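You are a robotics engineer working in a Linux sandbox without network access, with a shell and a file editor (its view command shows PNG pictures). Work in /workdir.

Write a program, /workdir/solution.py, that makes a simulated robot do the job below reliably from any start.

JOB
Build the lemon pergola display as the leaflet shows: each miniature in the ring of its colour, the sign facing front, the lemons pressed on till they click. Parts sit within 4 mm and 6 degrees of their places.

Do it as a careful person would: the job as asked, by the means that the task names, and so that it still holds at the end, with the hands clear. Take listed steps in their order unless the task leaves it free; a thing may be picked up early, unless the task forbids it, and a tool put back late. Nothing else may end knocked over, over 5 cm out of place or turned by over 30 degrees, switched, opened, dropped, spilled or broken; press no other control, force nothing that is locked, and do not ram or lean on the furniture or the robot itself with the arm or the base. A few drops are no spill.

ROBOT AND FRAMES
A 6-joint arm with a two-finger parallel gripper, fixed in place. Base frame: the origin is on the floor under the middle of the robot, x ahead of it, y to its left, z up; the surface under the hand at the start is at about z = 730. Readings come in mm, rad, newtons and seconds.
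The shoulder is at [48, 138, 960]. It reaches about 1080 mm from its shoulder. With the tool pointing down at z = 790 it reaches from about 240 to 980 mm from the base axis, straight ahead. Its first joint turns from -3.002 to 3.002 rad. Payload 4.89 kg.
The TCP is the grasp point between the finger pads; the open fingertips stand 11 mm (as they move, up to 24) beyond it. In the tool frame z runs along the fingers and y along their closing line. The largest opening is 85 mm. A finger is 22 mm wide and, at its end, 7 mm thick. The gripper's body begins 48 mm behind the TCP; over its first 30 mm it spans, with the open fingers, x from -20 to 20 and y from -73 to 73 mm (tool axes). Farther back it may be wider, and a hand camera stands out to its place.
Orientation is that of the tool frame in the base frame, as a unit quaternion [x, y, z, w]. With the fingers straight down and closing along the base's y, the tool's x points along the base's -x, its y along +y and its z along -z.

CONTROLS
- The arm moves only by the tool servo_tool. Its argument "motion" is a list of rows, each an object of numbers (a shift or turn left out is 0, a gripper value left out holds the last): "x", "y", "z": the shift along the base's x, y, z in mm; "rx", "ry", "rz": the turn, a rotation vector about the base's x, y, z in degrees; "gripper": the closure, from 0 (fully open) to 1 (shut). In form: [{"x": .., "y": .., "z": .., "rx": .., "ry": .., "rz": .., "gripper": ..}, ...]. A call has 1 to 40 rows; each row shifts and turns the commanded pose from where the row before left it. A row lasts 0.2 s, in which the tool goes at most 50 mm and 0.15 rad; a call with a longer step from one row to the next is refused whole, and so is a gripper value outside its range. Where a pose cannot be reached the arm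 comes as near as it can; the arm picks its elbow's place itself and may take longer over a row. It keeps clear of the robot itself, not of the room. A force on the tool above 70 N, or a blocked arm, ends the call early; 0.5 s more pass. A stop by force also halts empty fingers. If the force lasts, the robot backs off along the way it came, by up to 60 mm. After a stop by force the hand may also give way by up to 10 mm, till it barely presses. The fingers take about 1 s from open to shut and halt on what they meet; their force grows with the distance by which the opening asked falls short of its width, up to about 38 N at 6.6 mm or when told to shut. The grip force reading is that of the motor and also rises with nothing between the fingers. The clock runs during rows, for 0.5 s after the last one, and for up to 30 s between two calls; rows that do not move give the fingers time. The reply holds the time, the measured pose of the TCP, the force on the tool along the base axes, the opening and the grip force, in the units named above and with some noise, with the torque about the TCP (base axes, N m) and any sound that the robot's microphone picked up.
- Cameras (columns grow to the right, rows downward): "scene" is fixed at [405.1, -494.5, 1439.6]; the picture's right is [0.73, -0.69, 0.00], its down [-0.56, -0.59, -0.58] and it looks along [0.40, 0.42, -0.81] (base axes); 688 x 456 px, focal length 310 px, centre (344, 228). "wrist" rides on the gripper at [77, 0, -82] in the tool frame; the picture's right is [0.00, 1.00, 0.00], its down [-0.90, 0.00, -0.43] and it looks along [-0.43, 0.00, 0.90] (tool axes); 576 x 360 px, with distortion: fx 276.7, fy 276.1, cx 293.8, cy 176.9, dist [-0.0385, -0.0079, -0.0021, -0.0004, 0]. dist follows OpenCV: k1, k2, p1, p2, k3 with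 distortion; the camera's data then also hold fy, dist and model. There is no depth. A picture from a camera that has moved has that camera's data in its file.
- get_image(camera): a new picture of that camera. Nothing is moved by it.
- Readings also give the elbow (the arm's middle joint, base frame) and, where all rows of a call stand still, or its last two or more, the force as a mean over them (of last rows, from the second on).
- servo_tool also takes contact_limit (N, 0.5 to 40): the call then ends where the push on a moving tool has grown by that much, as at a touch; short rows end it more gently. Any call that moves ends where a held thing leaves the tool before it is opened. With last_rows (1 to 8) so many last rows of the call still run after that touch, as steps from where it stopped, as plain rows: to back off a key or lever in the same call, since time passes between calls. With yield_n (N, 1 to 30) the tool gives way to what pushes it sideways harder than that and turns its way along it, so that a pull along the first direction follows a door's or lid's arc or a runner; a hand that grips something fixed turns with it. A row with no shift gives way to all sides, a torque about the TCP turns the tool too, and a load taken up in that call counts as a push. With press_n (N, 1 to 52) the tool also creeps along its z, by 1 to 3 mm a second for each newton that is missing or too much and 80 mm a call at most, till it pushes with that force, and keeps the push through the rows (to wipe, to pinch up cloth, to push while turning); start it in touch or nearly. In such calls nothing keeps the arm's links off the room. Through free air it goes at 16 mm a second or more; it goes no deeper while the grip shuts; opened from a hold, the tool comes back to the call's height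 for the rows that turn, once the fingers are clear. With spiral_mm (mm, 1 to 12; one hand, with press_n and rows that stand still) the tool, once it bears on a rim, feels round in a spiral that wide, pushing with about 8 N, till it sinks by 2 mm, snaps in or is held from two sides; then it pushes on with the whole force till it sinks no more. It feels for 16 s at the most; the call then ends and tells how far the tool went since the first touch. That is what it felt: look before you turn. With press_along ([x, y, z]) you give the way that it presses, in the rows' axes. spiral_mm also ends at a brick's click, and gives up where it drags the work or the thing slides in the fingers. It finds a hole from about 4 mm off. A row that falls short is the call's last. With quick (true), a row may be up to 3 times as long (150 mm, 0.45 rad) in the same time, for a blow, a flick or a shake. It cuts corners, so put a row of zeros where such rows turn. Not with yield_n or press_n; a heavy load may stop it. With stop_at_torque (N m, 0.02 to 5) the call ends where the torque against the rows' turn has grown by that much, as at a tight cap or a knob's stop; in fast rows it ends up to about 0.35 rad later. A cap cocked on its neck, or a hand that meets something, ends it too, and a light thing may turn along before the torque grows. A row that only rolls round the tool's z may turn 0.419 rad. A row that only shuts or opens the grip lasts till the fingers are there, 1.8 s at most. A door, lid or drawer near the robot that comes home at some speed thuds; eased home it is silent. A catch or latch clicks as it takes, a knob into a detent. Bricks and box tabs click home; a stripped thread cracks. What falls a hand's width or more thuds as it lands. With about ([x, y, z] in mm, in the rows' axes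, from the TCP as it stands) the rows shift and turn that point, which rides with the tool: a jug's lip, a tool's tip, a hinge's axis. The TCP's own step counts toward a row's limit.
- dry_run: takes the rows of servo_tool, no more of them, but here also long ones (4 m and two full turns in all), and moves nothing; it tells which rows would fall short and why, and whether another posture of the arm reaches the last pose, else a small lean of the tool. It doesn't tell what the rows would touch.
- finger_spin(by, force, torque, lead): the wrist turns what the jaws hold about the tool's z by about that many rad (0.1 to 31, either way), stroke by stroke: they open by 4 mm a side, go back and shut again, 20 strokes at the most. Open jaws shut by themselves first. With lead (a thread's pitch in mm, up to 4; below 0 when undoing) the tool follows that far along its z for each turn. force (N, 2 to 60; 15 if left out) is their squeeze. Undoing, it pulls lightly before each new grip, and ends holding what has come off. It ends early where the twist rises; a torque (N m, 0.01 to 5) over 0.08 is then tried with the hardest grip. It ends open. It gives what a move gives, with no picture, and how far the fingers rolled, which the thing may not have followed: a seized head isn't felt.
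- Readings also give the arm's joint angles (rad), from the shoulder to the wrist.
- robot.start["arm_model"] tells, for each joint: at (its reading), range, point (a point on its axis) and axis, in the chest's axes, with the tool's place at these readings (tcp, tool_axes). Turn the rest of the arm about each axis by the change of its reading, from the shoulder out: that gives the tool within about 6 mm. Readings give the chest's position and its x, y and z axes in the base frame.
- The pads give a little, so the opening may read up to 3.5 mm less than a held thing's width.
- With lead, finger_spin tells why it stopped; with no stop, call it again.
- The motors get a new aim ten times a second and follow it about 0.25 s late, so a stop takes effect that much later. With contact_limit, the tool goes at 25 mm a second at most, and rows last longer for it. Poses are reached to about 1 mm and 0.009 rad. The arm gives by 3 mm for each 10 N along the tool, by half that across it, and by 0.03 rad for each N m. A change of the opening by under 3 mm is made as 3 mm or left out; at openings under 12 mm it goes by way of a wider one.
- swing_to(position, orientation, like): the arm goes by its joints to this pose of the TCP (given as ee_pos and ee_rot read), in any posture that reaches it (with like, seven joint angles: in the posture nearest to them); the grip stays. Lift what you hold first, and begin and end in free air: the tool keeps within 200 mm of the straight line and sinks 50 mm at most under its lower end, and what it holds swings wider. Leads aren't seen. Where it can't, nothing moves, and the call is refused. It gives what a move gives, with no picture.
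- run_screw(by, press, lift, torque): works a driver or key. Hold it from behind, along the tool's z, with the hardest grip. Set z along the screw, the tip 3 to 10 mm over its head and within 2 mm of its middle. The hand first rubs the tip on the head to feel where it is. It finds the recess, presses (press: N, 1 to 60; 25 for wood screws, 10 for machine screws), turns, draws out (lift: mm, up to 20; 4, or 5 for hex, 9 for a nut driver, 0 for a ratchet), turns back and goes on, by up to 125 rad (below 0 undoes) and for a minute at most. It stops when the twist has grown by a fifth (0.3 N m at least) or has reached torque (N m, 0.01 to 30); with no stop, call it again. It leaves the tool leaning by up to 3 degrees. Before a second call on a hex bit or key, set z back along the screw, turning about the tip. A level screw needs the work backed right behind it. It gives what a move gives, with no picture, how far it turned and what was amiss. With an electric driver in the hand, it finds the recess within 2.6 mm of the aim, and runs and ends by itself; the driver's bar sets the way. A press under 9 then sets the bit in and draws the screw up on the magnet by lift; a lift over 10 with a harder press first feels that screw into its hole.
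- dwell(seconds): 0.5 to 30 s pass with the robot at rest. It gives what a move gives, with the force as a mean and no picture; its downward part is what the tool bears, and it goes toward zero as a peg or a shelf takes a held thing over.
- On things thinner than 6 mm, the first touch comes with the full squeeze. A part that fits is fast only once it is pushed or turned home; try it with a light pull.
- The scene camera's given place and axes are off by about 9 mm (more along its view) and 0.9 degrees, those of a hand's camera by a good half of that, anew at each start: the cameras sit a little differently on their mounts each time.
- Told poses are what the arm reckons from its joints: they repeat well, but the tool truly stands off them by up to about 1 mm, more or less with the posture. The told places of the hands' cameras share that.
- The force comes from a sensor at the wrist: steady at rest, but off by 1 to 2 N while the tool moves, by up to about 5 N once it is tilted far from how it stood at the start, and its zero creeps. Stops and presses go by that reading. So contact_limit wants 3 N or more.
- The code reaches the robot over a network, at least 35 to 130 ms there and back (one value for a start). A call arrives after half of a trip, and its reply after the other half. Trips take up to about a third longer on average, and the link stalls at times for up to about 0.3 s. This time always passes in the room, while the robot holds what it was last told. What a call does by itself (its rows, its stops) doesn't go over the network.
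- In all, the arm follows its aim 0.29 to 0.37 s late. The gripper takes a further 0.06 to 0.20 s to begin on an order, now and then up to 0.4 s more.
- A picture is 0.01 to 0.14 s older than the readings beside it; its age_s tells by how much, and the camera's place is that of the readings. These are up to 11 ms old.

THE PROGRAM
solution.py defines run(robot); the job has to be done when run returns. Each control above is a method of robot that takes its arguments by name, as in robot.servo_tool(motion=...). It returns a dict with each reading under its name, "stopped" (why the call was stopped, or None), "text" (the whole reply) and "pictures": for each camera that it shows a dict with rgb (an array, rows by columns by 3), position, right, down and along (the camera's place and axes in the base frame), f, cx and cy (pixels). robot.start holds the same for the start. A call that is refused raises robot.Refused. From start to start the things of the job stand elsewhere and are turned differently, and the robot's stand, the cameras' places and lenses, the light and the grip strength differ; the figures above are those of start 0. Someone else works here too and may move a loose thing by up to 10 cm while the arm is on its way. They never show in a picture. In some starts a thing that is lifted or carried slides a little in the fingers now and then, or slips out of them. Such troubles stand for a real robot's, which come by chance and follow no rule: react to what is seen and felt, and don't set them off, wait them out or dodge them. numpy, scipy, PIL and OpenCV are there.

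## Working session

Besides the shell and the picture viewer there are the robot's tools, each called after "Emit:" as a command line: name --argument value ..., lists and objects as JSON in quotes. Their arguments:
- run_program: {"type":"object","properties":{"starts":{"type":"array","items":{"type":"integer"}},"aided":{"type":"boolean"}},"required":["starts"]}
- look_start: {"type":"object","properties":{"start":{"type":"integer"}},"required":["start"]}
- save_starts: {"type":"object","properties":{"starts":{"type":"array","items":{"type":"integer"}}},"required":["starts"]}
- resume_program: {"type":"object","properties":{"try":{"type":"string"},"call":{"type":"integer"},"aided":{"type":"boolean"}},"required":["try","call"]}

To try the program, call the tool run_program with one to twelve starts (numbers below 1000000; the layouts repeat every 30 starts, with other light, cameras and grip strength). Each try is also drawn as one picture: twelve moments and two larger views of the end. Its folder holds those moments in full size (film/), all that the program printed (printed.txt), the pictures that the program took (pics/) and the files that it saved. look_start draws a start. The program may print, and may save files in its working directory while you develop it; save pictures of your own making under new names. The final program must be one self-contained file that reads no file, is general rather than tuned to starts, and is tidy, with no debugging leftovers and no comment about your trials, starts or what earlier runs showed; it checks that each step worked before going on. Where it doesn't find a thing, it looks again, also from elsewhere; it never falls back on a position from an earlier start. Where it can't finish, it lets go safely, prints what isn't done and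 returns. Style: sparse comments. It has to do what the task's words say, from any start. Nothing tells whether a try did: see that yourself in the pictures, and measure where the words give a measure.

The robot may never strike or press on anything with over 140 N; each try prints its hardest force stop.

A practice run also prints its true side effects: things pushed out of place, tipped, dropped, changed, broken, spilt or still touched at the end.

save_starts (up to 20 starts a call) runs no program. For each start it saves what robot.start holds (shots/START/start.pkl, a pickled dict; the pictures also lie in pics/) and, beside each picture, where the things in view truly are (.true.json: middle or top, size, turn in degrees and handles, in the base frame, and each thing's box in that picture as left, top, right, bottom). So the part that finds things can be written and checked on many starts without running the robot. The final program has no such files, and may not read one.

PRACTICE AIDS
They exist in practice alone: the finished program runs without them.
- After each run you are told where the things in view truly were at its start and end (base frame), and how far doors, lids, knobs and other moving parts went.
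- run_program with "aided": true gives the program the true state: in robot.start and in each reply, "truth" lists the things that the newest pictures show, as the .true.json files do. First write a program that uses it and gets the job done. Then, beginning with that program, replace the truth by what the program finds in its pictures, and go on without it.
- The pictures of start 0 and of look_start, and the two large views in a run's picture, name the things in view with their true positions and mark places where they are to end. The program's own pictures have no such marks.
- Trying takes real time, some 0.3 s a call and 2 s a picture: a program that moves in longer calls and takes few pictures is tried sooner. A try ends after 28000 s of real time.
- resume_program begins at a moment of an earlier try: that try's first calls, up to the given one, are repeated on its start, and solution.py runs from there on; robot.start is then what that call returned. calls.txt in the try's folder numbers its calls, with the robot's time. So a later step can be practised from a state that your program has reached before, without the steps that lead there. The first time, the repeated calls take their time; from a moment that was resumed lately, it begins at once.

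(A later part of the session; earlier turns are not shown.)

View /workdir/tmp/a.png

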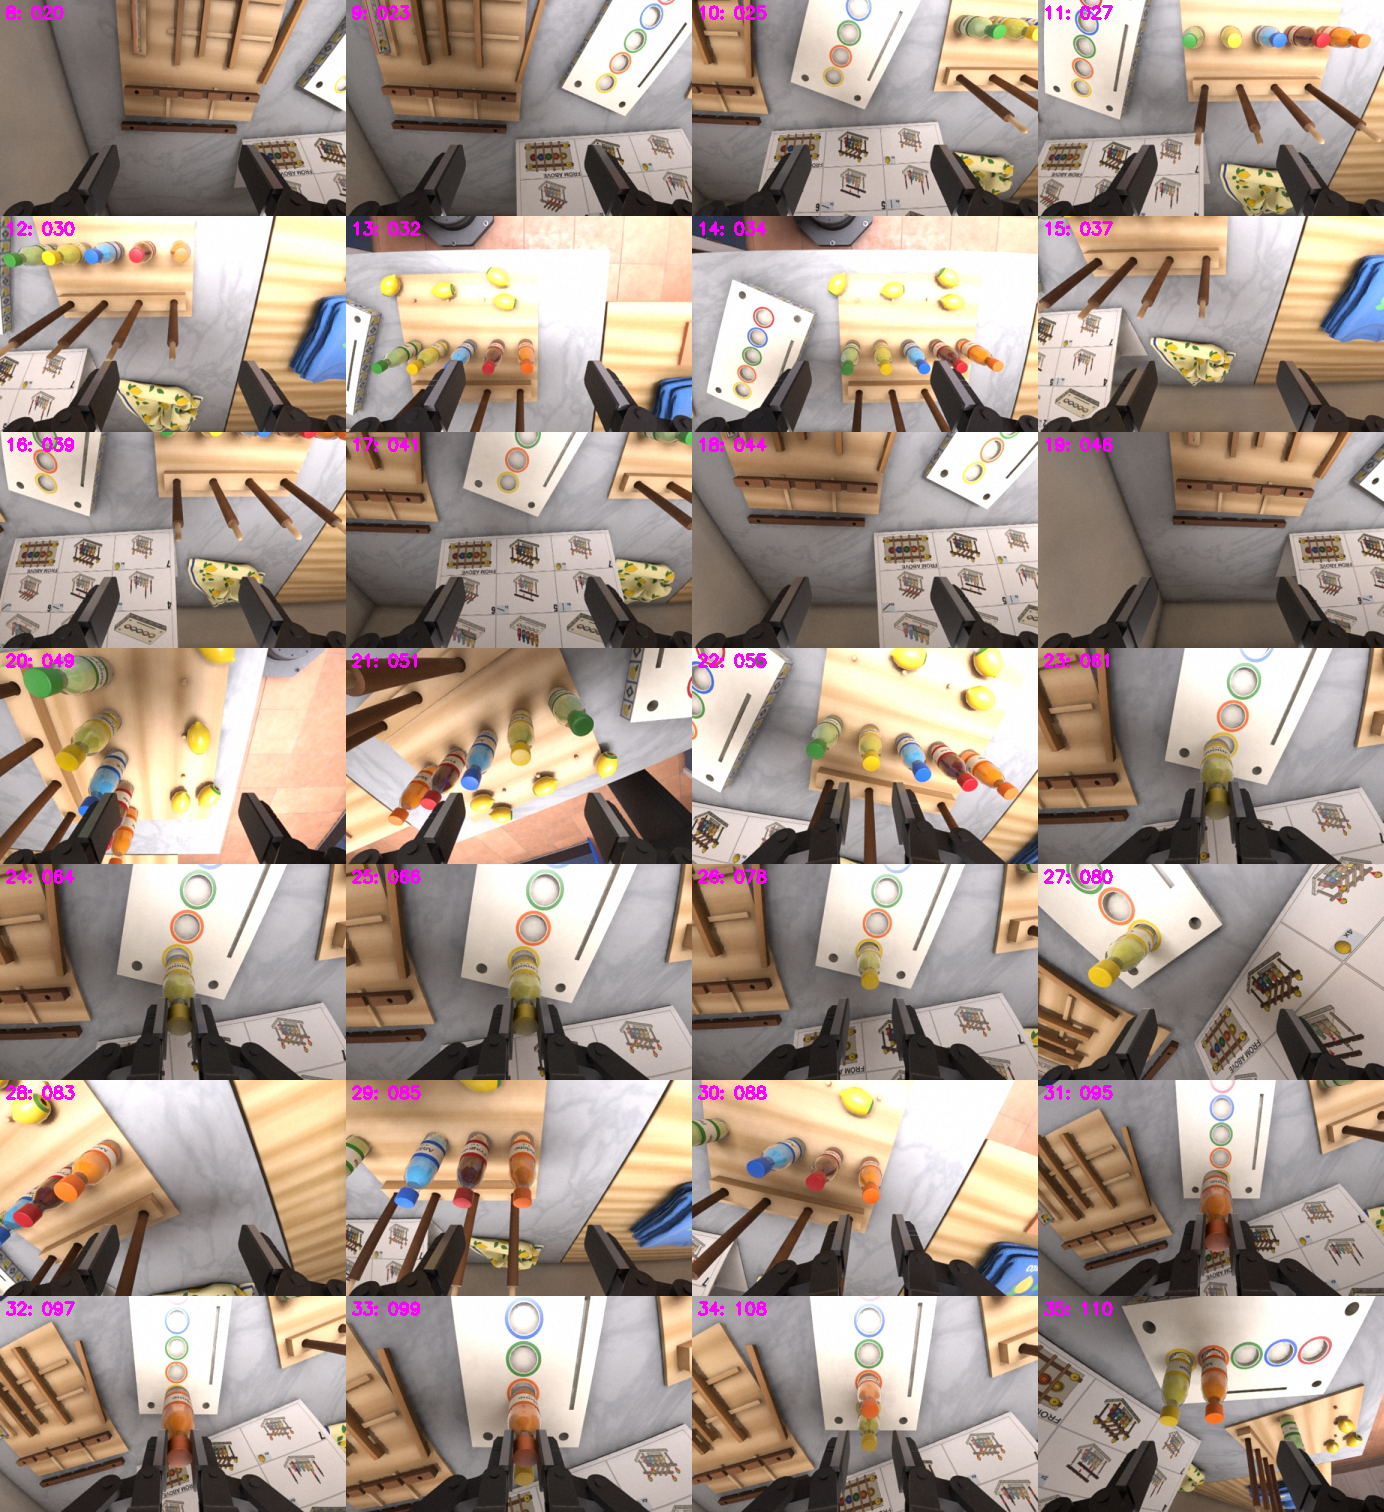

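```bash
cd /workdir && cat src/a_base.py src/g_bench.py
```

```text
"""Builds the lemon pergola display: miniatures, sign, posts, beams, rafters, lemons.

Parts are found by fitting their outlines to the hand camera's pictures. Lengths are in mm,
angles in degrees unless they are joint angles, and poses are 4 x 4 matrices.
"""
import copy
from collections import Counter
from contextlib import suppress
from functools import cached_property, lru_cache
from itertools import chain, islice, product

import cv2
import numpy as np
from scipy import ndimage
from scipy.interpolate import PchipInterpolator
from scipy.optimize import least_squares, linear_sum_assignment
from scipy.spatial.transform import Rotation

X, Y, Z = np.eye(3)
inv, norm = np.linalg.inv, np.linalg.norm


class Trouble(Exception):
    """A step did not work out."""


# ---------------------------------------------------------------- geometry

def shift(x=0.0, y=0.0, z=0.0):
    T = np.eye(4)
    T[:3, 3] = x, y, z
    return T


def twist(v):
    T = shift(*v[:3])
    T[:3, :3] = cv2.Rodrigues(np.array(v[3:6], float))[0]
    return T


def turn(axis, degrees):
    return twist(np.r_[0, 0, 0, np.radians(degrees) * np.asarray(axis)])


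def rotvec(T):
    return Rotation.from_matrix(T[:3, :3]).as_rotvec()


def placed(T, point):
    T = T.copy()
    T[:3, 3] = point
    return T


def apply(T, points):
    return np.asarray(points, float) @ T[:3, :3].T + T[:3, 3]


def unit(v):
    return v / np.maximum(norm(v, axis=-1, keepdims=True), 1e-9)


def heading(v):
    return np.degrees(np.arctan2(v[1], v[0]))


def angle(a, b):
    return np.degrees(np.arccos(np.clip(unit(a) @ unit(b), -1, 1)))


def swing(a, b):
    """The smallest turn that takes direction a to b."""
    return turn(unit(np.cross(a, b)), angle(a, b))


def downward(yaw=0.0, pitch=0.0):
    """The tool pointing down, its camera looking towards yaw, its fingers pitched that way."""
    return turn(Z, yaw) @ turn(Y, 180 - pitch)


def box(x0, x1, y0, y1, z0, z1):
    return shift((x0 + x1) / 2, (y0 + y1) / 2, (z0 + z1) / 2), np.abs([x1 - x0, y1 - y0, z1 - z0]) / 2


def moved(T, boxes):
    return [(T @ B, half) for B, half in boxes]


def local(boxes, points):
    frames = np.array([B for B, _ in boxes])
    return (points[None] - frames[:, None, :3, 3]) @ frames[:, :3, :3], np.array([h for _, h in boxes])[:, None]


def distance_table(boxes, points):
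    inside, half = local(boxes, points)
    out = np.abs(inside) - half
    return norm(np.maximum(out, 0), axis=2) + np.minimum(out.max(2), 0)


def distances(boxes, points):
    """Signed distance of each point from the nearest box."""
    return distance_table(boxes, points).min(0) if boxes else np.full(len(points), np.inf)


def boxes_near(boxes, centre, radius):
    return [b for b, d in zip(boxes, distance_table(boxes, centre[None])) if d < radius] if boxes else []


def gap(boxes, points, horizon=40.0):
    """The least distance between a cloud of points and the boxes, up to the horizon."""
    centre = points.mean(0)
    near = boxes_near(boxes, centre, norm(points - centre, axis=1).max() + horizon)
    return min(horizon, distances(near, points).min())


def hidden(boxes, points, eye, grow=0.0):
    """Which points a box hides from the eye."""
    if not boxes:
        return np.zeros(len(points), bool)
    inside, half = local(boxes, np.vstack([points, eye]))
    start, ray = inside[:, :-1], inside[:, -1:] - inside[:, :-1] + 1e-9
    a, b = (-half - grow - start) / ray, (half + grow - start) / ray
    return (np.maximum(np.minimum(a, b).max(2), 0) < np.minimum(np.maximum(a, b).min(2), 1)).any(0)


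def skin(boxes, step):
    """Points all over the faces of the boxes."""
    clouds = []
    for B, half in boxes:
        grid = np.stack(np.meshgrid(*[np.linspace(-h, h, int(2 * h / step) + 2) for h in half]), -1).reshape(-1, 3)
        clouds.append(apply(B, grid[(np.abs(grid) > half - 1e-6).any(1)]))
    return np.vstack(clouds)


def line(a, b, step=5.0):
    a, b = np.array(a, float), np.array(b, float)
    n = max(2, int(norm(b - a) / step))
    return a + np.linspace(0, 1, n + 2)[1:-1, None] * (b - a), np.tile(unit(b - a), (n, 1))


def circle(x, y, z, r, n):
    a = np.arange(n) * 2 * np.pi / n
    return np.c_[x + r * np.cos(a), y + r * np.sin(a), z + 0 * a], np.c_[-np.sin(a), np.cos(a), 0 * a]


def loop(corners, step=5.0):
    return [line(a, b, step) for a, b in zip(corners, corners[1:] + corners[:1])]


def lid(x0, x1, y0, y1, z, step):
    return loop([(x0, y0, z), (x1, y0, z), (x1, y1, z), (x0, y1, z)], step)


def joined(edges):
    return np.vstack([e[0] for e in edges]), np.vstack([e[1] for e in edges])


# ---------------------------------------------------------------- moving and looking

# Spots to look at from high above, counted from the plinth, and how far to lean.
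SWEEP = [(-40, -200, 12), (-40, -370, 12), (150, -380, 28), (150, -200, 28), (170, 30, 32), (140, 230, 28),
         (140, 420, 28), (-60, 420, 12), (-60, 230, 12)]
SWEEP_JOGS = np.array([(0, 0, 0), (30, 45, 8), (-30, -25, -5)])
BACK_SWEEP = [(280, 440, 42), (260, 220, 40), (260, 0, 40), (280, -220, 40), (280, -400, 42)]


class Bench:
    """What is known of the bench, and the ways to move and look about on it."""

    def __init__(self, robot):
        self.arm = Arm(robot)
        self.fixtures, self.loose, self.sites, self.misses, self.snags = (), [], [], [], []
        self.plinth = self.held = self.hold = self.origin = self.view = None
        self.sweeps, self.failed = 0, Counter()

    def built(self):
        return [self.plinth] + [site.part for site in self.sites if site.part]

    def standing(self, *without):
        """The boxes of all things on the table."""
        return boxes_of(t for t in [*self.fixtures[1:], *self.built(), *self.loose] if t not in without)

    def obstacles(self, *without):
        table, leaflet = self.fixtures[:2]
        room = table.boxes + moved(table.pose, ROOM) + moved(shift(*self.arm.kin.base), STAND)
        return self.standing(*without) + room + [(B, half + 8) for B, half in leaflet.boxes]

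    def clearance(self, T, opening, boxes, load=None):
        """The room around the arm, the hand and its load at a pose; below zero where it can't be taken."""
        q = self.arm.kin.solve(T)
        if q is None:
            return -99.0
        centres, radii = self.arm.kin.spheres(q)
        body = apply(T, hand_skin(85)[2][0][::7])
        room = min((distances(boxes, centres) - radii).min() - 10,
                   (norm(body[:, None] - centres[:9], axis=2) - radii[:9]).min() + 10)
        for points, margin in hand_skin(round(opening)) + ([] if load is None else [(load, 0)]):
            if room > 0:
                room = min(room, gap(boxes, apply(T, points)) - margin)
        return room

    def load(self):
        return self.held and apply(self.held.pose, self.held.shape.skin[::3])

    def raised(self, T, z):
        """The pose lifted to z, and drawn in towards the shoulder as far as the reach needs."""
        T = placed(T, np.r_[T[:2, 3], max(z, T[2, 3])])
        inward = unit((self.arm.kin.base - T[:3, 3]) * [1, 1, 0])
        poses = (shift(*inward * d) @ T for d in range(0, 330, 15))
        return next((P for P in poses if self.arm.kin.solve(shift(*-8 * inward) @ P) is not None), T)

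    def routes(self, start, goal):
        """Ways to try, as lists of stops: straight, low, over the top, and with a swing aside at either end."""
        def aside(T, way):
            pan, inward = [(0, 0), (12, 0), (0, 0.1), (-12, 0)][way]
            P = shift(*base) @ turn(Z, pan) @ shift(*-base - inward * (T[:3, 3] - base) * [1, 1, 0]) @ T
            return self.raised(P, T[2, 3] + 30) if way else T

        def clear(T):
            """The height at which the tool and its load pass over all loose parts, wherever these may be by now."""
            hang = 25 if self.held is None else T[2, 3] - apply(T, self.load())[:, 2].min()
            return max(apply(t.pose, t.shape.skin)[:, 2].max() for t in [*self.loose, *self.fixtures[2:]]) + hang + 20

        base, length = self.arm.kin.base, norm((goal - start)[:2, 3])
        top = max(start[2, 3], goal[2, 3], clear(start) * (length > 200))
        if top < min(start[2, 3], goal[2, 3]) + 60 or length <= 200:
            yield [goal]
        elif self.held and max(start[2, 3], clear(start)) < goal[2, 3] - 60:
            # A load is carried no higher than it has to be.
            direct = self.arm.path(start, goal, 30)
            for short in (120, 190, 260):
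                if short < length - 60:
                    T = min(direct, key=lambda P: abs(norm((goal - P)[:2, 3]) - short))
                    foot = placed(T, np.r_[T[:2, 3], max(start[2, 3], clear(T) + 8)])
                    yield [self.raised(start, clear(start) + 8), foot, self.raised(foot, top + 10), goal]
        for asides in [(0, 0), (0, 1), (1, 0), (1, 1), (2, 0), (0, 2), (3, 0), (0, 3)]:
            out, back = map(aside, (start, goal), asides)
            for z in top + np.array([0, 40, 90, 150, 220]):
                a, b = self.raised(out, z), self.raised(back, z)
                yield [out, a, b, back, goal]
                inner = self.raised(placed(downward(), self.plinth.pose[:3, 3] * [0.6, 1, 1]), z)
                yield [out, a, inner, b, back, goal]

    def travel(self, goal, opening=None):
        """Takes the hand to a pose by a way that is clear of everything known."""
        start, boxes, load = self.arm.aim, self.obstacles(), self.load()
        width = max(self.arm.opening, opening or 0)
        ends = [(T, self.clearance(T, width, boxes, load)) for T in (start, goal)]
        if ends[1][1] < -4:
            raise Trouble("there is no room for the hand")
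        legs = {}

        def spare(poses):
            """How much of the room that it should have a way keeps."""
            joints = [self.arm.kin.solve(T) for T in poses]
            if any(q is None for q in joints[1:]):
                return 0
            if np.abs(np.diff([q for q in joints if q is not None], axis=0)).max(initial=0) > 0.7:
                return 0
            least = 1
            for T in poses[1:]:
                need = min([22] + [min(room - 2, 5) + 0.12 * (norm((T - E)[:2, 3]) + 80 * norm(rotvec(T @ inv(E))))
                                   for E, room in ends])
                least = min(least, 1 - (need - self.clearance(T, width, boxes, load)) / max(need, 1))
                if least < 0.3:
                    break
            return least

        def leg(a, b):
            key = a.tobytes() + b.tobytes()
            if key not in legs:
                poses = self.arm.path(a, b, 30 if self.held else 40)
                legs[key] = spare([a] + poses), poses + [b] * 2
            return legs[key]

        for care in (1, 0.6, 0.3):
            for stops in self.routes(start, goal):
                pairs = [(a, b) for a, b in zip([start] + stops, stops) if not np.allclose(a, b, atol=1e-3)]
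                if all(leg(a, b)[0] >= care for a, b in pairs):
                    if care < 1: note('tight way', care)  # DEV
                    if not self.arm.send([T for a, b in pairs for T in leg(a, b)[1]][:-2], opening):
                        raise Trouble(f"the arm was stopped on its way ({self.arm.reply['stopped']})")
                    return
        raise Trouble("there is no clear way for the arm")

    def look(self):
        self.view = self.arm.look()
        return self.view

    def look_at(self, thing, earlier=(), distance=190):
        """Takes a near picture of a thing, from another side than the earlier views."""
        shape, target = thing.shape, thing.middle
        points = apply(thing.pose, shape.skin[::len(shape.skin) // 25 + 1])
        corners = apply(thing.pose, shape.middle + skin([(np.eye(4), shape.size / 2 + 6)], 999))
        now, boxes, blockers = self.arm.kin.solve(self.arm.aim), self.obstacles(), self.standing(thing)
        side = unit(np.cross(Z, thing.pose[:3, 0]))
        # Only its face tells which edge of the sign is its top.
        unread = shape is SIGN and on_end(thing)
        camera, options = inv(self.view.tool) @ self.view.pose, []
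        for yaw, pitch, aside, far in product(range(0, 360, 30), (-15, 5, 25, 45), (0, -0.5, 0.5), (1, 1.3, 1.7)):
            R = downward(yaw, pitch)
            sight = (R @ camera)[:3, :3] @ unit(np.array([aside, -0.12, 1]))
            T = placed(R, target - far * distance * sight - apply(R, camera[:3, 3]))
            q = self.arm.kin.solve(T)
            if q is not None:
                apart = min([angle(sight, target - view.eye) for view in earlier], default=90)
                facing = sight @ thing.pose[:3, 1] if unread else abs(sight @ side)
                edge_on = 6 * max(0, 0.5 - facing) if isinstance(shape, Block) else 0
                options.append((0.25 * np.abs(q - now).max() if now is not None else 0, max(0, 45 - apart) / 12,
                                1.5 * far, abs(angle(sight, -Z) - 33) / 25, 0.3 * abs(aside), edge_on, T))
        best = (np.inf, None)
        for *costs, T in sorted(options, key=lambda o: sum(o[:-1])):
            if sum(costs) >= best[0]:
                break
            view = self.view.moved_to(T)
            cost = sum(costs) + 4 * (1 - view.sees(points, blockers).mean()) + 3 * (1 - view.sees(corners).mean())
            if cost < best[0] and self.clearance(T, 85, boxes) > 25:
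                best = cost, T
        if best[1] is None:
            raise Trouble(f"the {thing} can't be looked at")
        self.travel(best[1], 85)
        return self.look()

    def look_twice(self, thing):
        first = self.look_at(thing)
        return [first, self.look_at(thing, [first])]

    def aim_at(self, target, height, lean, yaw=0):
        """A pose that looks at the target from a height, leaning more where the reach is short."""
        for more in range(0, 41, 4):
            way = yaw if more == 0 else heading(target - self.arm.kin.base) * min(1, more / 12)
            T = camera_pose(target, height / np.cos(np.radians(lean + more)), way, lean + more)
            if self.arm.kin.solve(shift(x=10) @ T) is not None:
                return T
        return None

    def fly(self, T):
        if self.fixtures:
            self.travel(T, 85)
        elif not self.arm.go(T, opening=85):
            raise Trouble("the arm was stopped on its way")

    def sweep(self, centre, offsets):
        """Pictures of the whole bench, from high above it."""
        views = []
        for dx, dy, lean in offsets:
            T = self.aim_at(centre + [dx, dy, 0], 335, lean)
            if T is not None and (not self.fixtures or self.clearance(T, 85, self.obstacles()) > 20):
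                self.fly(T)
                views.append(self.look())
        return views

    def settle_in(self):
        """Finds the plinth, calibrates the camera on it, and looks over the bench."""
        ahead = np.array([690.0, -60.0, TABLE_Z])
        for dx, dy in ((0, 0), (-60, -150), (-60, 150), (100, 0)):
            self.fly(self.aim_at(ahead + [dx, dy, 0], 420, 20))
            views = [self.look()]
            T, merit = find_plinth(views[0], TABLE_Z + PLINTH_HEIGHT)
            if merit > 0.55:
                break
        else:
            raise Trouble("the plinth is not to be seen")
        for distance, yaw, lean in ((230, 0, 8), (260, 0, 45), (220, -75, 20), (220, 75, 20)):
            P = camera_pose(T[:3, 3], distance, yaw, lean)
            if self.arm.kin.solve(P) is not None:
                self.fly(P)
                views.append(self.look())
        self.arm.mount, T = calibrate(views, T, self.arm.mount)
        self.arm.white = np.median([sample(v.rgb, v.project(apply(T, [line((-80, 50, 0), (80, 50, 0))[0]])))[0]
                                    for v in views[1:]], (0, 1))
        self.fly(placed(downward(), np.r_[T[:2, 3] - [80, 0], T[2, 3] + 240]))
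        views += self.sweep(T[:3, 3] - PLINTH_HEIGHT * Z, SWEEP)
        shown = [v for v in views if support(PLINTH, T, [v])[1] > 100]
        self.arm.mount, T = calibrate(shown, T, self.arm.mount)
        for view in views:
            view.adjust(self.arm.mount, self.arm.white)
        self.plinth = Thing(PLINTH, T)
        self.sites = sites_in_order(ring_colours(views[1:5], T))
        centre = T[:3, 3] - PLINTH_HEIGHT * Z
        try:
            self.fixtures = find_fixtures(views, centre, centre[2])
        except Trouble:
            views += self.sweep(centre, SWEEP + SWEEP_JOGS[1])
            self.fixtures = find_fixtures(views, centre, centre[2])
        self.search(views)
        note('settled', self.arm.mount[:3, 3], T[:3, 3], heading(T[:, 0]), len(self.loose), [s.colour for s in self.sites[:5]])  # DEV

    def wanted(self):
        return [site.kind for site in self.sites if not site.part]

    def search(self, views):
        """Finds the loose parts in the views, and looks further back on the bench where some are missing."""
        self.loose = find_parts(self.wanted(), views, self.fixtures, self.built(), self.loose, self.misses)
        if len(self.loose) < len(self.wanted()):
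            views += self.sweep(apply(self.fixtures[0].pose, (190, 0, 0)), BACK_SWEEP)
            self.loose = find_parts(self.wanted(), views, self.fixtures, self.built(), self.loose, self.misses)

    def survey(self):
        """Looks over the whole bench again, since things are not where they were."""
        table, old = self.fixtures[0].pose, self.plinth.pose
        self.sweeps += 1
        spots = [(0, 0, 8), (0, -90, 16), *SWEEP, (0, 90, 16)] + SWEEP_JOGS[self.sweeps % 3]
        views = self.sweep(apply(table, (190, 0, 0)), spots)
        self.shift_display(find_plinth_again(views, old, moved(inv(old), boxes_of(self.built()[1:]))))
        with suppress(Trouble):
            self.fixtures = find_fixtures(views, self.plinth.pose[:3, 3], table[2, 3], self.fixtures)
        self.search(views)
        note('surveyed', len(self.loose), len(self.wanted()), (self.plinth.pose - old)[:3, 3], things=self.loose, views=views)  # DEV

    def shift_display(self, plinth):
        change = plinth @ inv(self.plinth.pose)
        for thing in self.built():
            thing.pose = change @ thing.pose


def ring_colours(views, plinth):
    """The colour of each ring on the plinth."""
    misses = []
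    for x, y in RINGS:
        points = apply(plinth, circle(x, y, 0, 19, 24)[0])
        pixels = np.vstack([sample(v.log, v.project(points)[None])[0][v.sees(points)] for v in views])
        hue = cv2.cvtColor(np.exp(np.median(pixels, 0))[None, None], cv2.COLOR_RGB2HSV)[0, 0, 0]
        misses.append([abs((hue - TINTS[colour][0] + 180) % 360 - 180) for colour in COLOURS])
    return [COLOURS[k] for k in linear_sum_assignment(np.square(misses))[1]]
```

```bash
cd /workdir && cat src/d_find.py
```

```text
# ---------------------------------------------------------------- finding things

class Thing:
    """A shape at a pose; miniatures also have a colour."""

    def __init__(self, shape, pose, colour=None):
        self.shape, self.pose, self.colour = shape, pose, colour

    @property
    def kind(self):
        return self.shape, self.colour

    @property
    def boxes(self):
        return moved(self.pose, self.shape.boxes)

    @property
    def middle(self):
        return apply(self.pose, self.shape.middle)

    def __str__(self):
        return f"{self.colour} {self.shape.name}" if self.colour else self.shape.name


def boxes_of(things):
    return [b for thing in things for b in thing.boxes]


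class Ground:
    """A grid over a rectangle of the table, on which pictures are laid out flat."""

    def __init__(self, low, high, step):
        self.step, self.pixels = step, {}
        self.xy = np.stack(np.meshgrid(*[np.arange(a, b, step) for a, b in zip(low, high)], indexing="ij"), -1)
        self.knots = cv2.resize(self.xy, (self.xy.shape[1] // 4, self.xy.shape[0] // 4))

    def flat(self, view, image, z):
        if (view, z) not in self.pixels:
            points = np.dstack([self.knots, np.full(self.knots.shape[:2], z)])
            self.pixels[view, z] = view.project(points).astype(np.float32)
        return sample(image, cv2.resize(self.pixels[view, z], self.xy.shape[1::-1]))

    def blend(self, views, image_of, z, sharpness=4, least=1e-6):
        """The mean of the views' images on the plane at z; near and steep views count most."""
        total, weight = 0, least
        for view in views:
            height = view.eye[2] - z
            w = (300 * height / (((self.xy - view.eye[:2]) ** 2).sum(2) + height ** 2)) ** sharpness
            w = (w * self.flat(view, view.free, z)).astype(np.float32)[..., None]
            total, weight = total + w * np.atleast_3d(self.flat(view, image_of(view), z)), weight + w
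        return np.squeeze(total / weight)

    def votes(self, views, tint, z):
        return self.blend(views, lambda view: view.tint(tint), z, 1, 0.3) / 255

    def disc(self, outer, inner=-1.0):
        n = int(outer / self.step) + 1
        r = np.hypot(*np.mgrid[-n:n + 1, -n:n + 1]) * self.step
        kernel = ((r <= outer) & (r > inner)).astype(np.float32)
        return kernel / kernel.sum()

    def peaks(self, merit, apart, count, least):
        tops = np.argwhere((merit == ndimage.maximum_filter(merit, int(2 * apart / self.step) + 1)) & (merit > least))
        return sorted(map(tuple, tops), key=lambda top: -merit[top])[:count]

    def spots(self, image, radius, count, least, z):
        """The places of round bright spots."""
        merit = (cv2.filter2D(image, -1, self.disc(radius))
                 - 0.5 * cv2.filter2D(image, -1, self.disc(2.8 * radius, 2 * radius)))
        return [shift(*self.xy[top], z) for top in self.peaks(merit, 1.2 * radius, count, least)]

    def match(self, marks, yaws, z):
        """The pose at which a pattern of marks, given as (image, place, weight), is brightest."""
        best = (-np.inf, None)
        for yaw in yaws:
            R = turn(Z, yaw)
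            merit = sum(weight * np.roll(image, -np.rint(R[:2, :2] @ p / self.step).astype(int), (0, 1))
                        for image, p, weight in marks)
            if merit.max() > best[0]:
                best = merit.max(), shift(*self.xy[np.unravel_index(merit.argmax(), merit.shape)], z) @ R
        return best[1]

    def patches(self, image, inner, outer, yaws, count, apart, z):
        """The poses at which the rectangle inner is brighter than the rest of the rectangle outer."""
        n = int(np.hypot(*np.abs(outer).reshape(2, 2).max(1)) / self.step) + 2
        grid = np.moveaxis(np.mgrid[-n:n + 1, -n:n + 1], 0, -1) * self.step
        best, best_yaw = np.zeros(image.shape), np.zeros(image.shape)
        for yaw in yaws:
            x, y = np.moveaxis(grid @ turn(Z, yaw)[:2, :2], -1, 0)
            a, b = (np.clip(np.min([x - r[0], r[1] - x, y - r[2], r[3] - y], 0) / self.step + 0.5, 0, 1)
                    for r in (inner, outer))
            merit = cv2.filter2D(image.astype(np.float32), -1, a / a.sum() - (b - a) / (b - a).sum())
            best_yaw[merit > best] = yaw
            best = np.maximum(best, merit)
        return [shift(*self.xy[top], z) @ turn(Z, best_yaw[top]) for top in self.peaks(best, apart, count, 1e-3)]


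def nearest_views(views, shape, T, count=4, blockers=()):
    points = apply(T, shape.skin[::len(shape.skin) // 30 + 1])
    merits = [view.sees(points, blockers).mean() / norm(view.eye - points.mean(0)) for view in views]
    return [views[k] for k in np.argsort(merits)[::-1][:count] if merits[k] > 0]


def find_plinth(view, z):
    """The plinth's pose in one view, from its row of rings, its holes and its slot."""
    ground = Ground(view.eye[:2] - [350, 600], view.eye[:2] + [600, 600], 2.0)
    pale = ground.flat(view, view.smooth.min(2), z)
    shown = cv2.erode(ground.flat(view, view.free, z), np.ones((5, 5)))

    def darker(inner, outer):
        return np.clip(cv2.filter2D(pale, -1, outer) / (cv2.filter2D(pale, -1, inner) + 5) - 1, -0.3, 0.6) * shown

    ring = np.minimum(*(darker(ground.disc(20.6, 16), beside) for beside in (ground.disc(27, 22), ground.disc(12))))
    spot = darker(ground.disc(5), ground.disc(14, 9))
    ring, spot = cv2.dilate(ring, np.ones((3, 3))), cv2.dilate(spot, np.ones((5, 5)))
    marks = [(ring, p, 2) for p in RINGS] + [(spot, p, 1) for p in HOLES]
    marks += [(spot, (x, SLOT_Y), 1) for x in (-50, -25, 0, 25, 50)]
    return fit(PLINTH, ground.match(marks, range(0, 360, 3), z), [view], (6, 6, 6, 0.01, 0.01, 0.05), scan=8)


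def find_plinth_again(views, plinth, blockers):
    """The pose of a plinth that may have been shifted, with parts on it; blockers are given in its frame."""
    ground = Ground(plinth[:2, 3] - 330, plinth[:2, 3] + 330, 3.0)
    pale, yaw = ground.blend(views, lambda view: view.log.min(2), plinth[2, 3]), round(heading(plinth[:, 0]))
    seeds = ground.patches(pale, (-130, 130, -80, 80), (-145, 145, -95, 95),
                           range(yaw - 44, yaw + 45, 2), 3, 20, plinth[2, 3])
    fits = [fit(PLINTH, T, nearest_views(views, PLINTH, T), (8, 8, 0.3, 0, 0, 0.04), 10, moved(T, blockers))
            for T in [plinth] + seeds]
    T, merit = max(fits, key=lambda f: f[1])
    if merit < 0.4:
        raise Trouble("the plinth is not to be seen")
    return T


def find_table(views, ground, image, near, z):
    """The table, from its front and side edges in the image of the ground."""
    across, along = (norm(np.gradient(image, axis=k), axis=2) for k in (0, 1))
    x = ground.xy[:, 0, 0]
    front = x[(np.quantile(across[:, 70:-70], 0.3, axis=1) * (x < near[0])).argmax()]
    sides = np.quantile(along[(x > front + 10) & (x < front + 400)], 0.3, axis=0)
    middle = ground.xy[0, (sides[:-300] + sides[300:]).argmax() + 150, 1]
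    return Thing(TABLE, fit(TABLE, shift(front, middle, z), views, (6, 6, 0.1, 0, 0, 0.01), scan=8)[0])


def guess_leaflet(views, ground, where, z):
    """The leaflet's rough pose within a region of the ground, from its two lower rows of drawings."""
    marks = []
    for _, y, height in apply(SLANT, [42 * Z, 128 * Z]):
        pale = ground.blend(views, lambda view: view.log[..., 2], z + height)
        ink = cv2.morphologyEx(pale, cv2.MORPH_BLACKHAT, (ground.disc(48) > 0).astype(np.uint8))
        ink = np.minimum(cv2.filter2D(np.minimum(ink, 0.6), -1, ground.disc(12)), 0.35) * where
        marks += [(ink, (x + dx, y), 1) for x in (-135, 0, 135) for dx in (-12, 12)]
        marks += [(ink, (x, y), -1) for x in (-195, -185, -80, -55, 60, 198)]
    return ground.match(marks, range(-130, -49, 2), z)


def find_fixtures(views, near, z, earlier=()):
    """The table, the leaflet and the two trays, for the bench around the point near."""
    ground = Ground(near[:2] - [400, 800], near[:2] + [520, 800], 4.0)
    image = ground.blend(views, lambda view: view.log, z)
    table = earlier[0] if earlier else find_table(views, ground, image, near, z)
    front, middle = table.pose[:2, 3]
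    top = (ground.xy[..., 0] > front) & (np.abs(ground.xy[..., 1] - middle) < 595)
    back = top & (ground.xy[..., 0] > front + 300) & (norm(ground.xy - near[:2], axis=2) > 160)

    def best(shape, seeds):
        seeds = [(T, 28, 0) for T in seeds] + [(thing.pose, 0, 0.15) for thing in earlier if thing.shape is shape]
        fits = [(*fit(shape, T, nearest_views(views, shape, T), (14, 14, 0.1, 0, 0, 0.04), scan), trust)
                for T, scan, trust in seeds]
        T, merit, _ = max(fits, key=lambda f: f[1] + f[2], default=(None, 0, 0))
        if merit < 0.3:
            raise Trouble(f"the {shape.name} is not to be seen")
        return Thing(shape, T)

    pages = [guess_leaflet(views, ground, back, z)]
    pages += [pages[0] @ turn(Z, a) for a in (-6, -3, 3, 6)]
    warm = image[..., 0] - image[..., 2]
    boards = ground.patches(top * np.clip(warm - np.median(warm[top]), 0, 0.25), (-142, 142, -148, 148),
                            (-165, 165, -170, 170), range(0, 180, 5), 3, 120, z)
    boards = [T @ turn(Z, a) for T in boards for a in range(0, 360, 90)]
    return table, best(LEAFLET, pages), best(RACK_TRAY, boards), best(RAIL_TRAY, boards)


def resting(shape, place, R, boxes, steepest=0.3):
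    """The pose of a shape turned by R with its middle over place, let down onto the boxes along place's x."""
    points = apply(R, shape.skin - shape.middle)
    along = np.linspace(-0.9, 0.9, 41) * points[:, 0].max() * (0.3 if shape is LEMON else 1)
    levels = np.arange(-1, 45, 2.0)
    probes = apply(place, [(x, 0, z) for x in along for z in levels])
    heights = ((distances(boxes, probes) < 0).reshape(len(along), -1) * (levels + 1)).max(1)
    slopes = np.linspace(-steepest, steepest, 61) * (shape is not LEMON)
    centres = (heights - slopes[:, None] * along).max(1)
    k = (centres + np.abs(slopes)).argmin()
    middle = place @ shift(z=centres[k] - points[:, 2].min())
    return middle @ turn(Y, -np.degrees(slopes[k])) @ R @ shift(*-shape.middle)


def merit_of(thing, views, blockers):
    """How well the views bear out a thing: its outline's support, weighed by its colours."""
    shape, T = thing.shape, thing.pose
    bonus = sum(weight * tinted(views, T, blockers, *mark) for weight, *mark in shape.marks)
    patches = [(shape.tint or thing.colour, shape.core)]
    if shape is SIGN and prone(thing):
        patches = [SIGN_BACK, PRINTED_LEMONS] + patches * int(on_end(thing))
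    colour = max(tinted(views, T, blockers, *patch) for patch in patches)
    return (support(shape, T, views, blockers)[0] + bonus) * np.clip(2 * colour - 0.5, 0.1, 1)


def merit_needed(thing, fixtures):
    """The least merit of a true find. The floor, the trays' rails and the things at the back look like parts, too."""
    shape, inland = thing.shape, thing.middle[0] - fixtures[0].pose[0, 3]
    needed = shape.likely + np.interp(inland - 12 * (shape is SIGN), (-6, -2, 8, 440, 560), (1, 0.1, 0, 0, 0.2))
    if shape is RAFTER and (distances(fixtures[3].boxes[1:], apply(thing.pose, shape.core)) < 16).mean() > 0.7:
        needed += 0.2
    return needed + 0.12 * (shape in (SIGN, POST) and prone(thing))


def prone(thing):
    return thing.shape not in (BEAM, RAFTER) and thing.pose[2, 2] < 0.9


def on_end(thing):
    return isinstance(thing.shape, Block) and abs(thing.pose[2, 0]) > 0.9


def refit(thing, views, blockers=(), scan=0.0, doubt=1.0):
    """The thing moved onto the views' edges; doubt scales how far it may go."""
    shape = thing.shape
    if shape is SIGN and on_end(thing):
        slack = np.r_[0.2, 3, 4, 0.01, 0.02, 0.04] * doubt
    elif prone(thing):
        slack = np.r_[6, 6, 6, 0.15, 0.1, 0.1 * (shape is SIGN)] * doubt
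    else:
        slack = np.r_[6, 6, 2 if shape is SIGN else 6, shape.wobble] * doubt
    T = fit(shape, thing.pose, views, slack, scan, blockers, placed(thing.pose, thing.middle))[0]
    return Thing(shape, T, thing.colour)


def jogged(thing, moves):
    """The thing after each of the moves, which are given in its own axes about its middle."""
    about = thing.pose @ shift(*thing.shape.middle)
    return [Thing(thing.shape, about @ move @ shift(*-thing.shape.middle), thing.colour) for move in moves]


def identify(guesses, views, blockers, scan, thorough=False):
    """The best of several guesses at one thing, fitted, and its merit."""
    def best_of(things):
        return max(things, key=lambda thing: merit_of(thing, views, blockers))

    def bettered(thing, moves, reach=0.0):
        return best_of([thing] + [refit(other, views, blockers, reach) for other in jogged(thing, moves)])

    best = best_of(refit(guess, views, blockers, scan) for guess in guesses)
    shape = best.shape
    if thorough:
        best = best_of([best] + [refit(guess, views, blockers, 3.0) for guess in (guesses[0], best_of(guesses))])
    if shape is SIGN or (thorough and (isinstance(shape, Block) or (shape is POST and prone(best)))):
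        # Long parallel edges are easily taken for one another.
        along, up = (Z, X) if shape is POST else (X, Z)
        if thorough and not on_end(best):
            slid = best_of(jogged(best, [shift(*d * along) for d in range(-60, 61, 2)]))
            best = best_of([refit(slid, views, blockers), best])
        best = bettered(best, [shift(*y * Y + z * up) for y in range(-8, 9, 4) for z in (-7, -2, 2, 7)])
    if shape is not POST or prone(best):
        best = bettered(best, shape.flips, 3.0)
    if shape is POST and prone(best):
        # On a tray of the same wood, only its outline shows the pin.
        both = [best] + [refit(other, views, blockers) for other in jogged(best, shape.flips)]
        pins = [support(PIN, thing.pose, views, blockers)[0] for thing in both]
        best = both[int(pins[1] > pins[0] + 0.08)]
    if shape is SIGN:
        both = jogged(best, [np.eye(4), turn(Y, 180)])
        leaves = [tinted(views, thing.pose, blockers, *PRINTED_LEAVES) for thing in both]
        best = both[int(leaves[1] > leaves[0] + 0.3)]
    if thorough and shape is LEMON:
        # A lemon may lean on an edge at any angle.
        for size in (25, 10):
            best = bettered(best, [turn(X, a) @ turn(Y, b) for a, b in product((-size, 0, size), repeat=2)], 4.0)
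    return best, merit_of(best, views, blockers)


def ways_to_rest(shape, place, boxes):
    """The poses in which a lemon or a flat-faced part may lie at a place."""
    if shape is LEMON:
        return [place @ shift(z=TRAY_HEIGHT)] + [resting(shape, place @ turn(Z, yaw), turn(Y, 90), boxes)
                                                 for yaw in range(0, 360, 30)]
    rolls = {BEAM: (0, 30, -30), RAFTER: (0, 90), SIGN: (90, 72, 108, -90, -72, -108)}.get(shape, ())
    turns = [turn(X, roll) for roll in rolls] + [turn(Z, 180) @ turn(X, roll) for roll in rolls if roll < -45]
    poses = [resting(shape, place, R, boxes, steepest) for R in turns for steepest in (0.02, 0.3)]
    return poses[::2] + [T for level, T in zip(poses[::2], poses[1::2]) if angle(T[:3, 0], level[:3, 0]) > 2]


def guesses_for(shape, colour, ground, views, fixtures, plinth, raised):
    """Where parts of a kind may be: for each spot, the ways in which one could rest there.

    raised is how far above the usual heights to look.
    """
    table_z, boxes = fixtures[0].pose[2, 3], boxes_of([*fixtures[2:], plinth])
    z, upright, lying = table_z + raised, np.eye(4), turn(Y, 90)

    def bars(tint, length, width):
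        ridges = []
        for height in (12, 28 - raised / 2):
            dark = -ground.blend(views, lambda view: view.log[..., 2], z + height)
            ridge = cv2.morphologyEx(dark, cv2.MORPH_TOPHAT, (ground.disc(22) > 0).astype(np.uint8))
            ridges.append(np.minimum(ridge, 0.8) * ground.votes(views, tint, z + height))
        x, y = length / 2, width / 2 + raised / 7
        seeds = ground.patches(np.sqrt(np.mean(ridges, 0)), (-x, x, -y, y), (-x - 30, x + 30, -y - 4, y + 4),
                               range(0, 180, 2), 16, 8, table_z)
        # Two bars side by side make a single ridge.
        return seeds + [T @ shift(y=aside) for T in seeds[:8] for aside in (-12, 12) if not raised]

    def spots(tint, heights, radius, count, least):
        votes = np.min([ground.votes(views, tint, z + h) for h in heights], 0)
        return ground.spots(votes, radius, count, least, table_z)

    if shape is BOTTLE:
        for T in spots(colour, [106], 7, 2, 0.3):
            yield [resting(shape, T, upright, boxes)]
        for T in spots(colour, [19], 7, 3, 0.4):
            yield [resting(shape, T @ turn(Z, yaw) @ shift(x=-44), lying, boxes) for yaw in range(0, 360, 15)]
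    elif shape is POST:
        for T in [fixtures[2].pose @ shift(*p) for p in SOCKETS] + spots("dark", [55, 100, 145], 5, 7, 0.2):
            yield [T @ shift(z=TRAY_HEIGHT)]
        for T in bars("brown", 156, 14):
            yield [resting(shape, T @ turn(Z, yaw) @ shift(x=15), lying, boxes) for yaw in (0, 180)]
    elif shape is LEMON:
        for T in spots("yellow", [21], 12, 9, 0.3):
            yield ways_to_rest(shape, T, boxes)
    elif shape is SIGN:
        yield [fixtures[3].pose @ T for T in IN_HOLDER]
        yield [plinth.pose @ T for T in ON_END]
        for T in ground.patches(ground.votes(views, "clay", z + 46), (-65, 65, -3, 3), (-85, 85, -9, 9),
                                range(0, 180, 3), 3, 10, table_z):
            yield [resting(shape, T, upright, boxes)]
        for tint in ("clay", "white"):
            for T in ground.patches(ground.votes(views, tint, z + 10), (-62, 62, -19, 19), (-75, 75, -31, 31),
                                    range(0, 180, 4), 3, 25, table_z):
                yield ways_to_rest(shape, T, boxes)
    else:
        for T in bars(shape.tint, shape.size[0], 22 if shape is BEAM else 17):
            yield ways_to_rest(shape, T, boxes)


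def overlaps(thing, boxes):
    """Whether a thing stands in the boxes by more than the doubt in its place."""
    core = apply(thing.pose, thing.shape.middle + 0.6 * (thing.shape.skin - thing.shape.middle))
    return (distances(boxes, core) < (-4 if thing.shape is SIGN else 0)).mean() > 0.08


def find_parts(wanted, views, fixtures, built, earlier=(), misses=()):
    """Looks for the wanted parts, given as (shape, colour); gives those that it finds.

    earlier: where parts were seen before; misses: finds that a near look did not bear out.
    """
    def refuted(thing):
        return sum(t.shape is thing.shape and norm(t.middle - thing.middle) < 15 for t in misses)

    def guesses():
        yield from ((thing.kind, [thing.pose]) for thing in earlier)
        for kind, raised in product(dict.fromkeys(wanted), (0, 22)):
            if sought[kind]:
                yield from ((kind, poses) for poses in guesses_for(*kind, ground, views, fixtures, built[0], raised))

    table = fixtures[0].pose[:3, 3]
    ground = Ground(table[:2] - [30, 600], table[:2] + [640, 600], 2.0)
    sought, known, trays = Counter(wanted), boxes_of(built), boxes_of(fixtures[2:])
    candidates = [(-0.05, thing) for thing in earlier if not refuted(thing)]
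    for (shape, colour), poses in guesses():
        if sought[shape, colour] and distances(known, apply(poses[0], shape.middle)[None])[0] > 1:
            near = nearest_views(views, shape, poses[0], 4, known)
            thing, merit = identify([Thing(shape, T, colour) for T in poses], near, known + trays, 9.0)
            margin = merit - merit_needed(thing, fixtures)
            thing.merit = merit  # DEV
            if margin > -0.08:
                candidates.append((margin - 0.15 * refuted(thing), thing))
            if margin > 0.2 and not refuted(thing) and not overlaps(thing, known + boxes_of(fixtures)):
                known = known + thing.boxes
                sought[shape, colour] -= 1
    found, sought = [], Counter(wanted)
    for _, thing in sorted(candidates, key=lambda c: -c[0]):
        if sought[thing.kind] and not overlaps(thing, boxes_of([*fixtures, *built, *found])):
            found.append(thing)
            sought[thing.kind] -= 1
    return found
```

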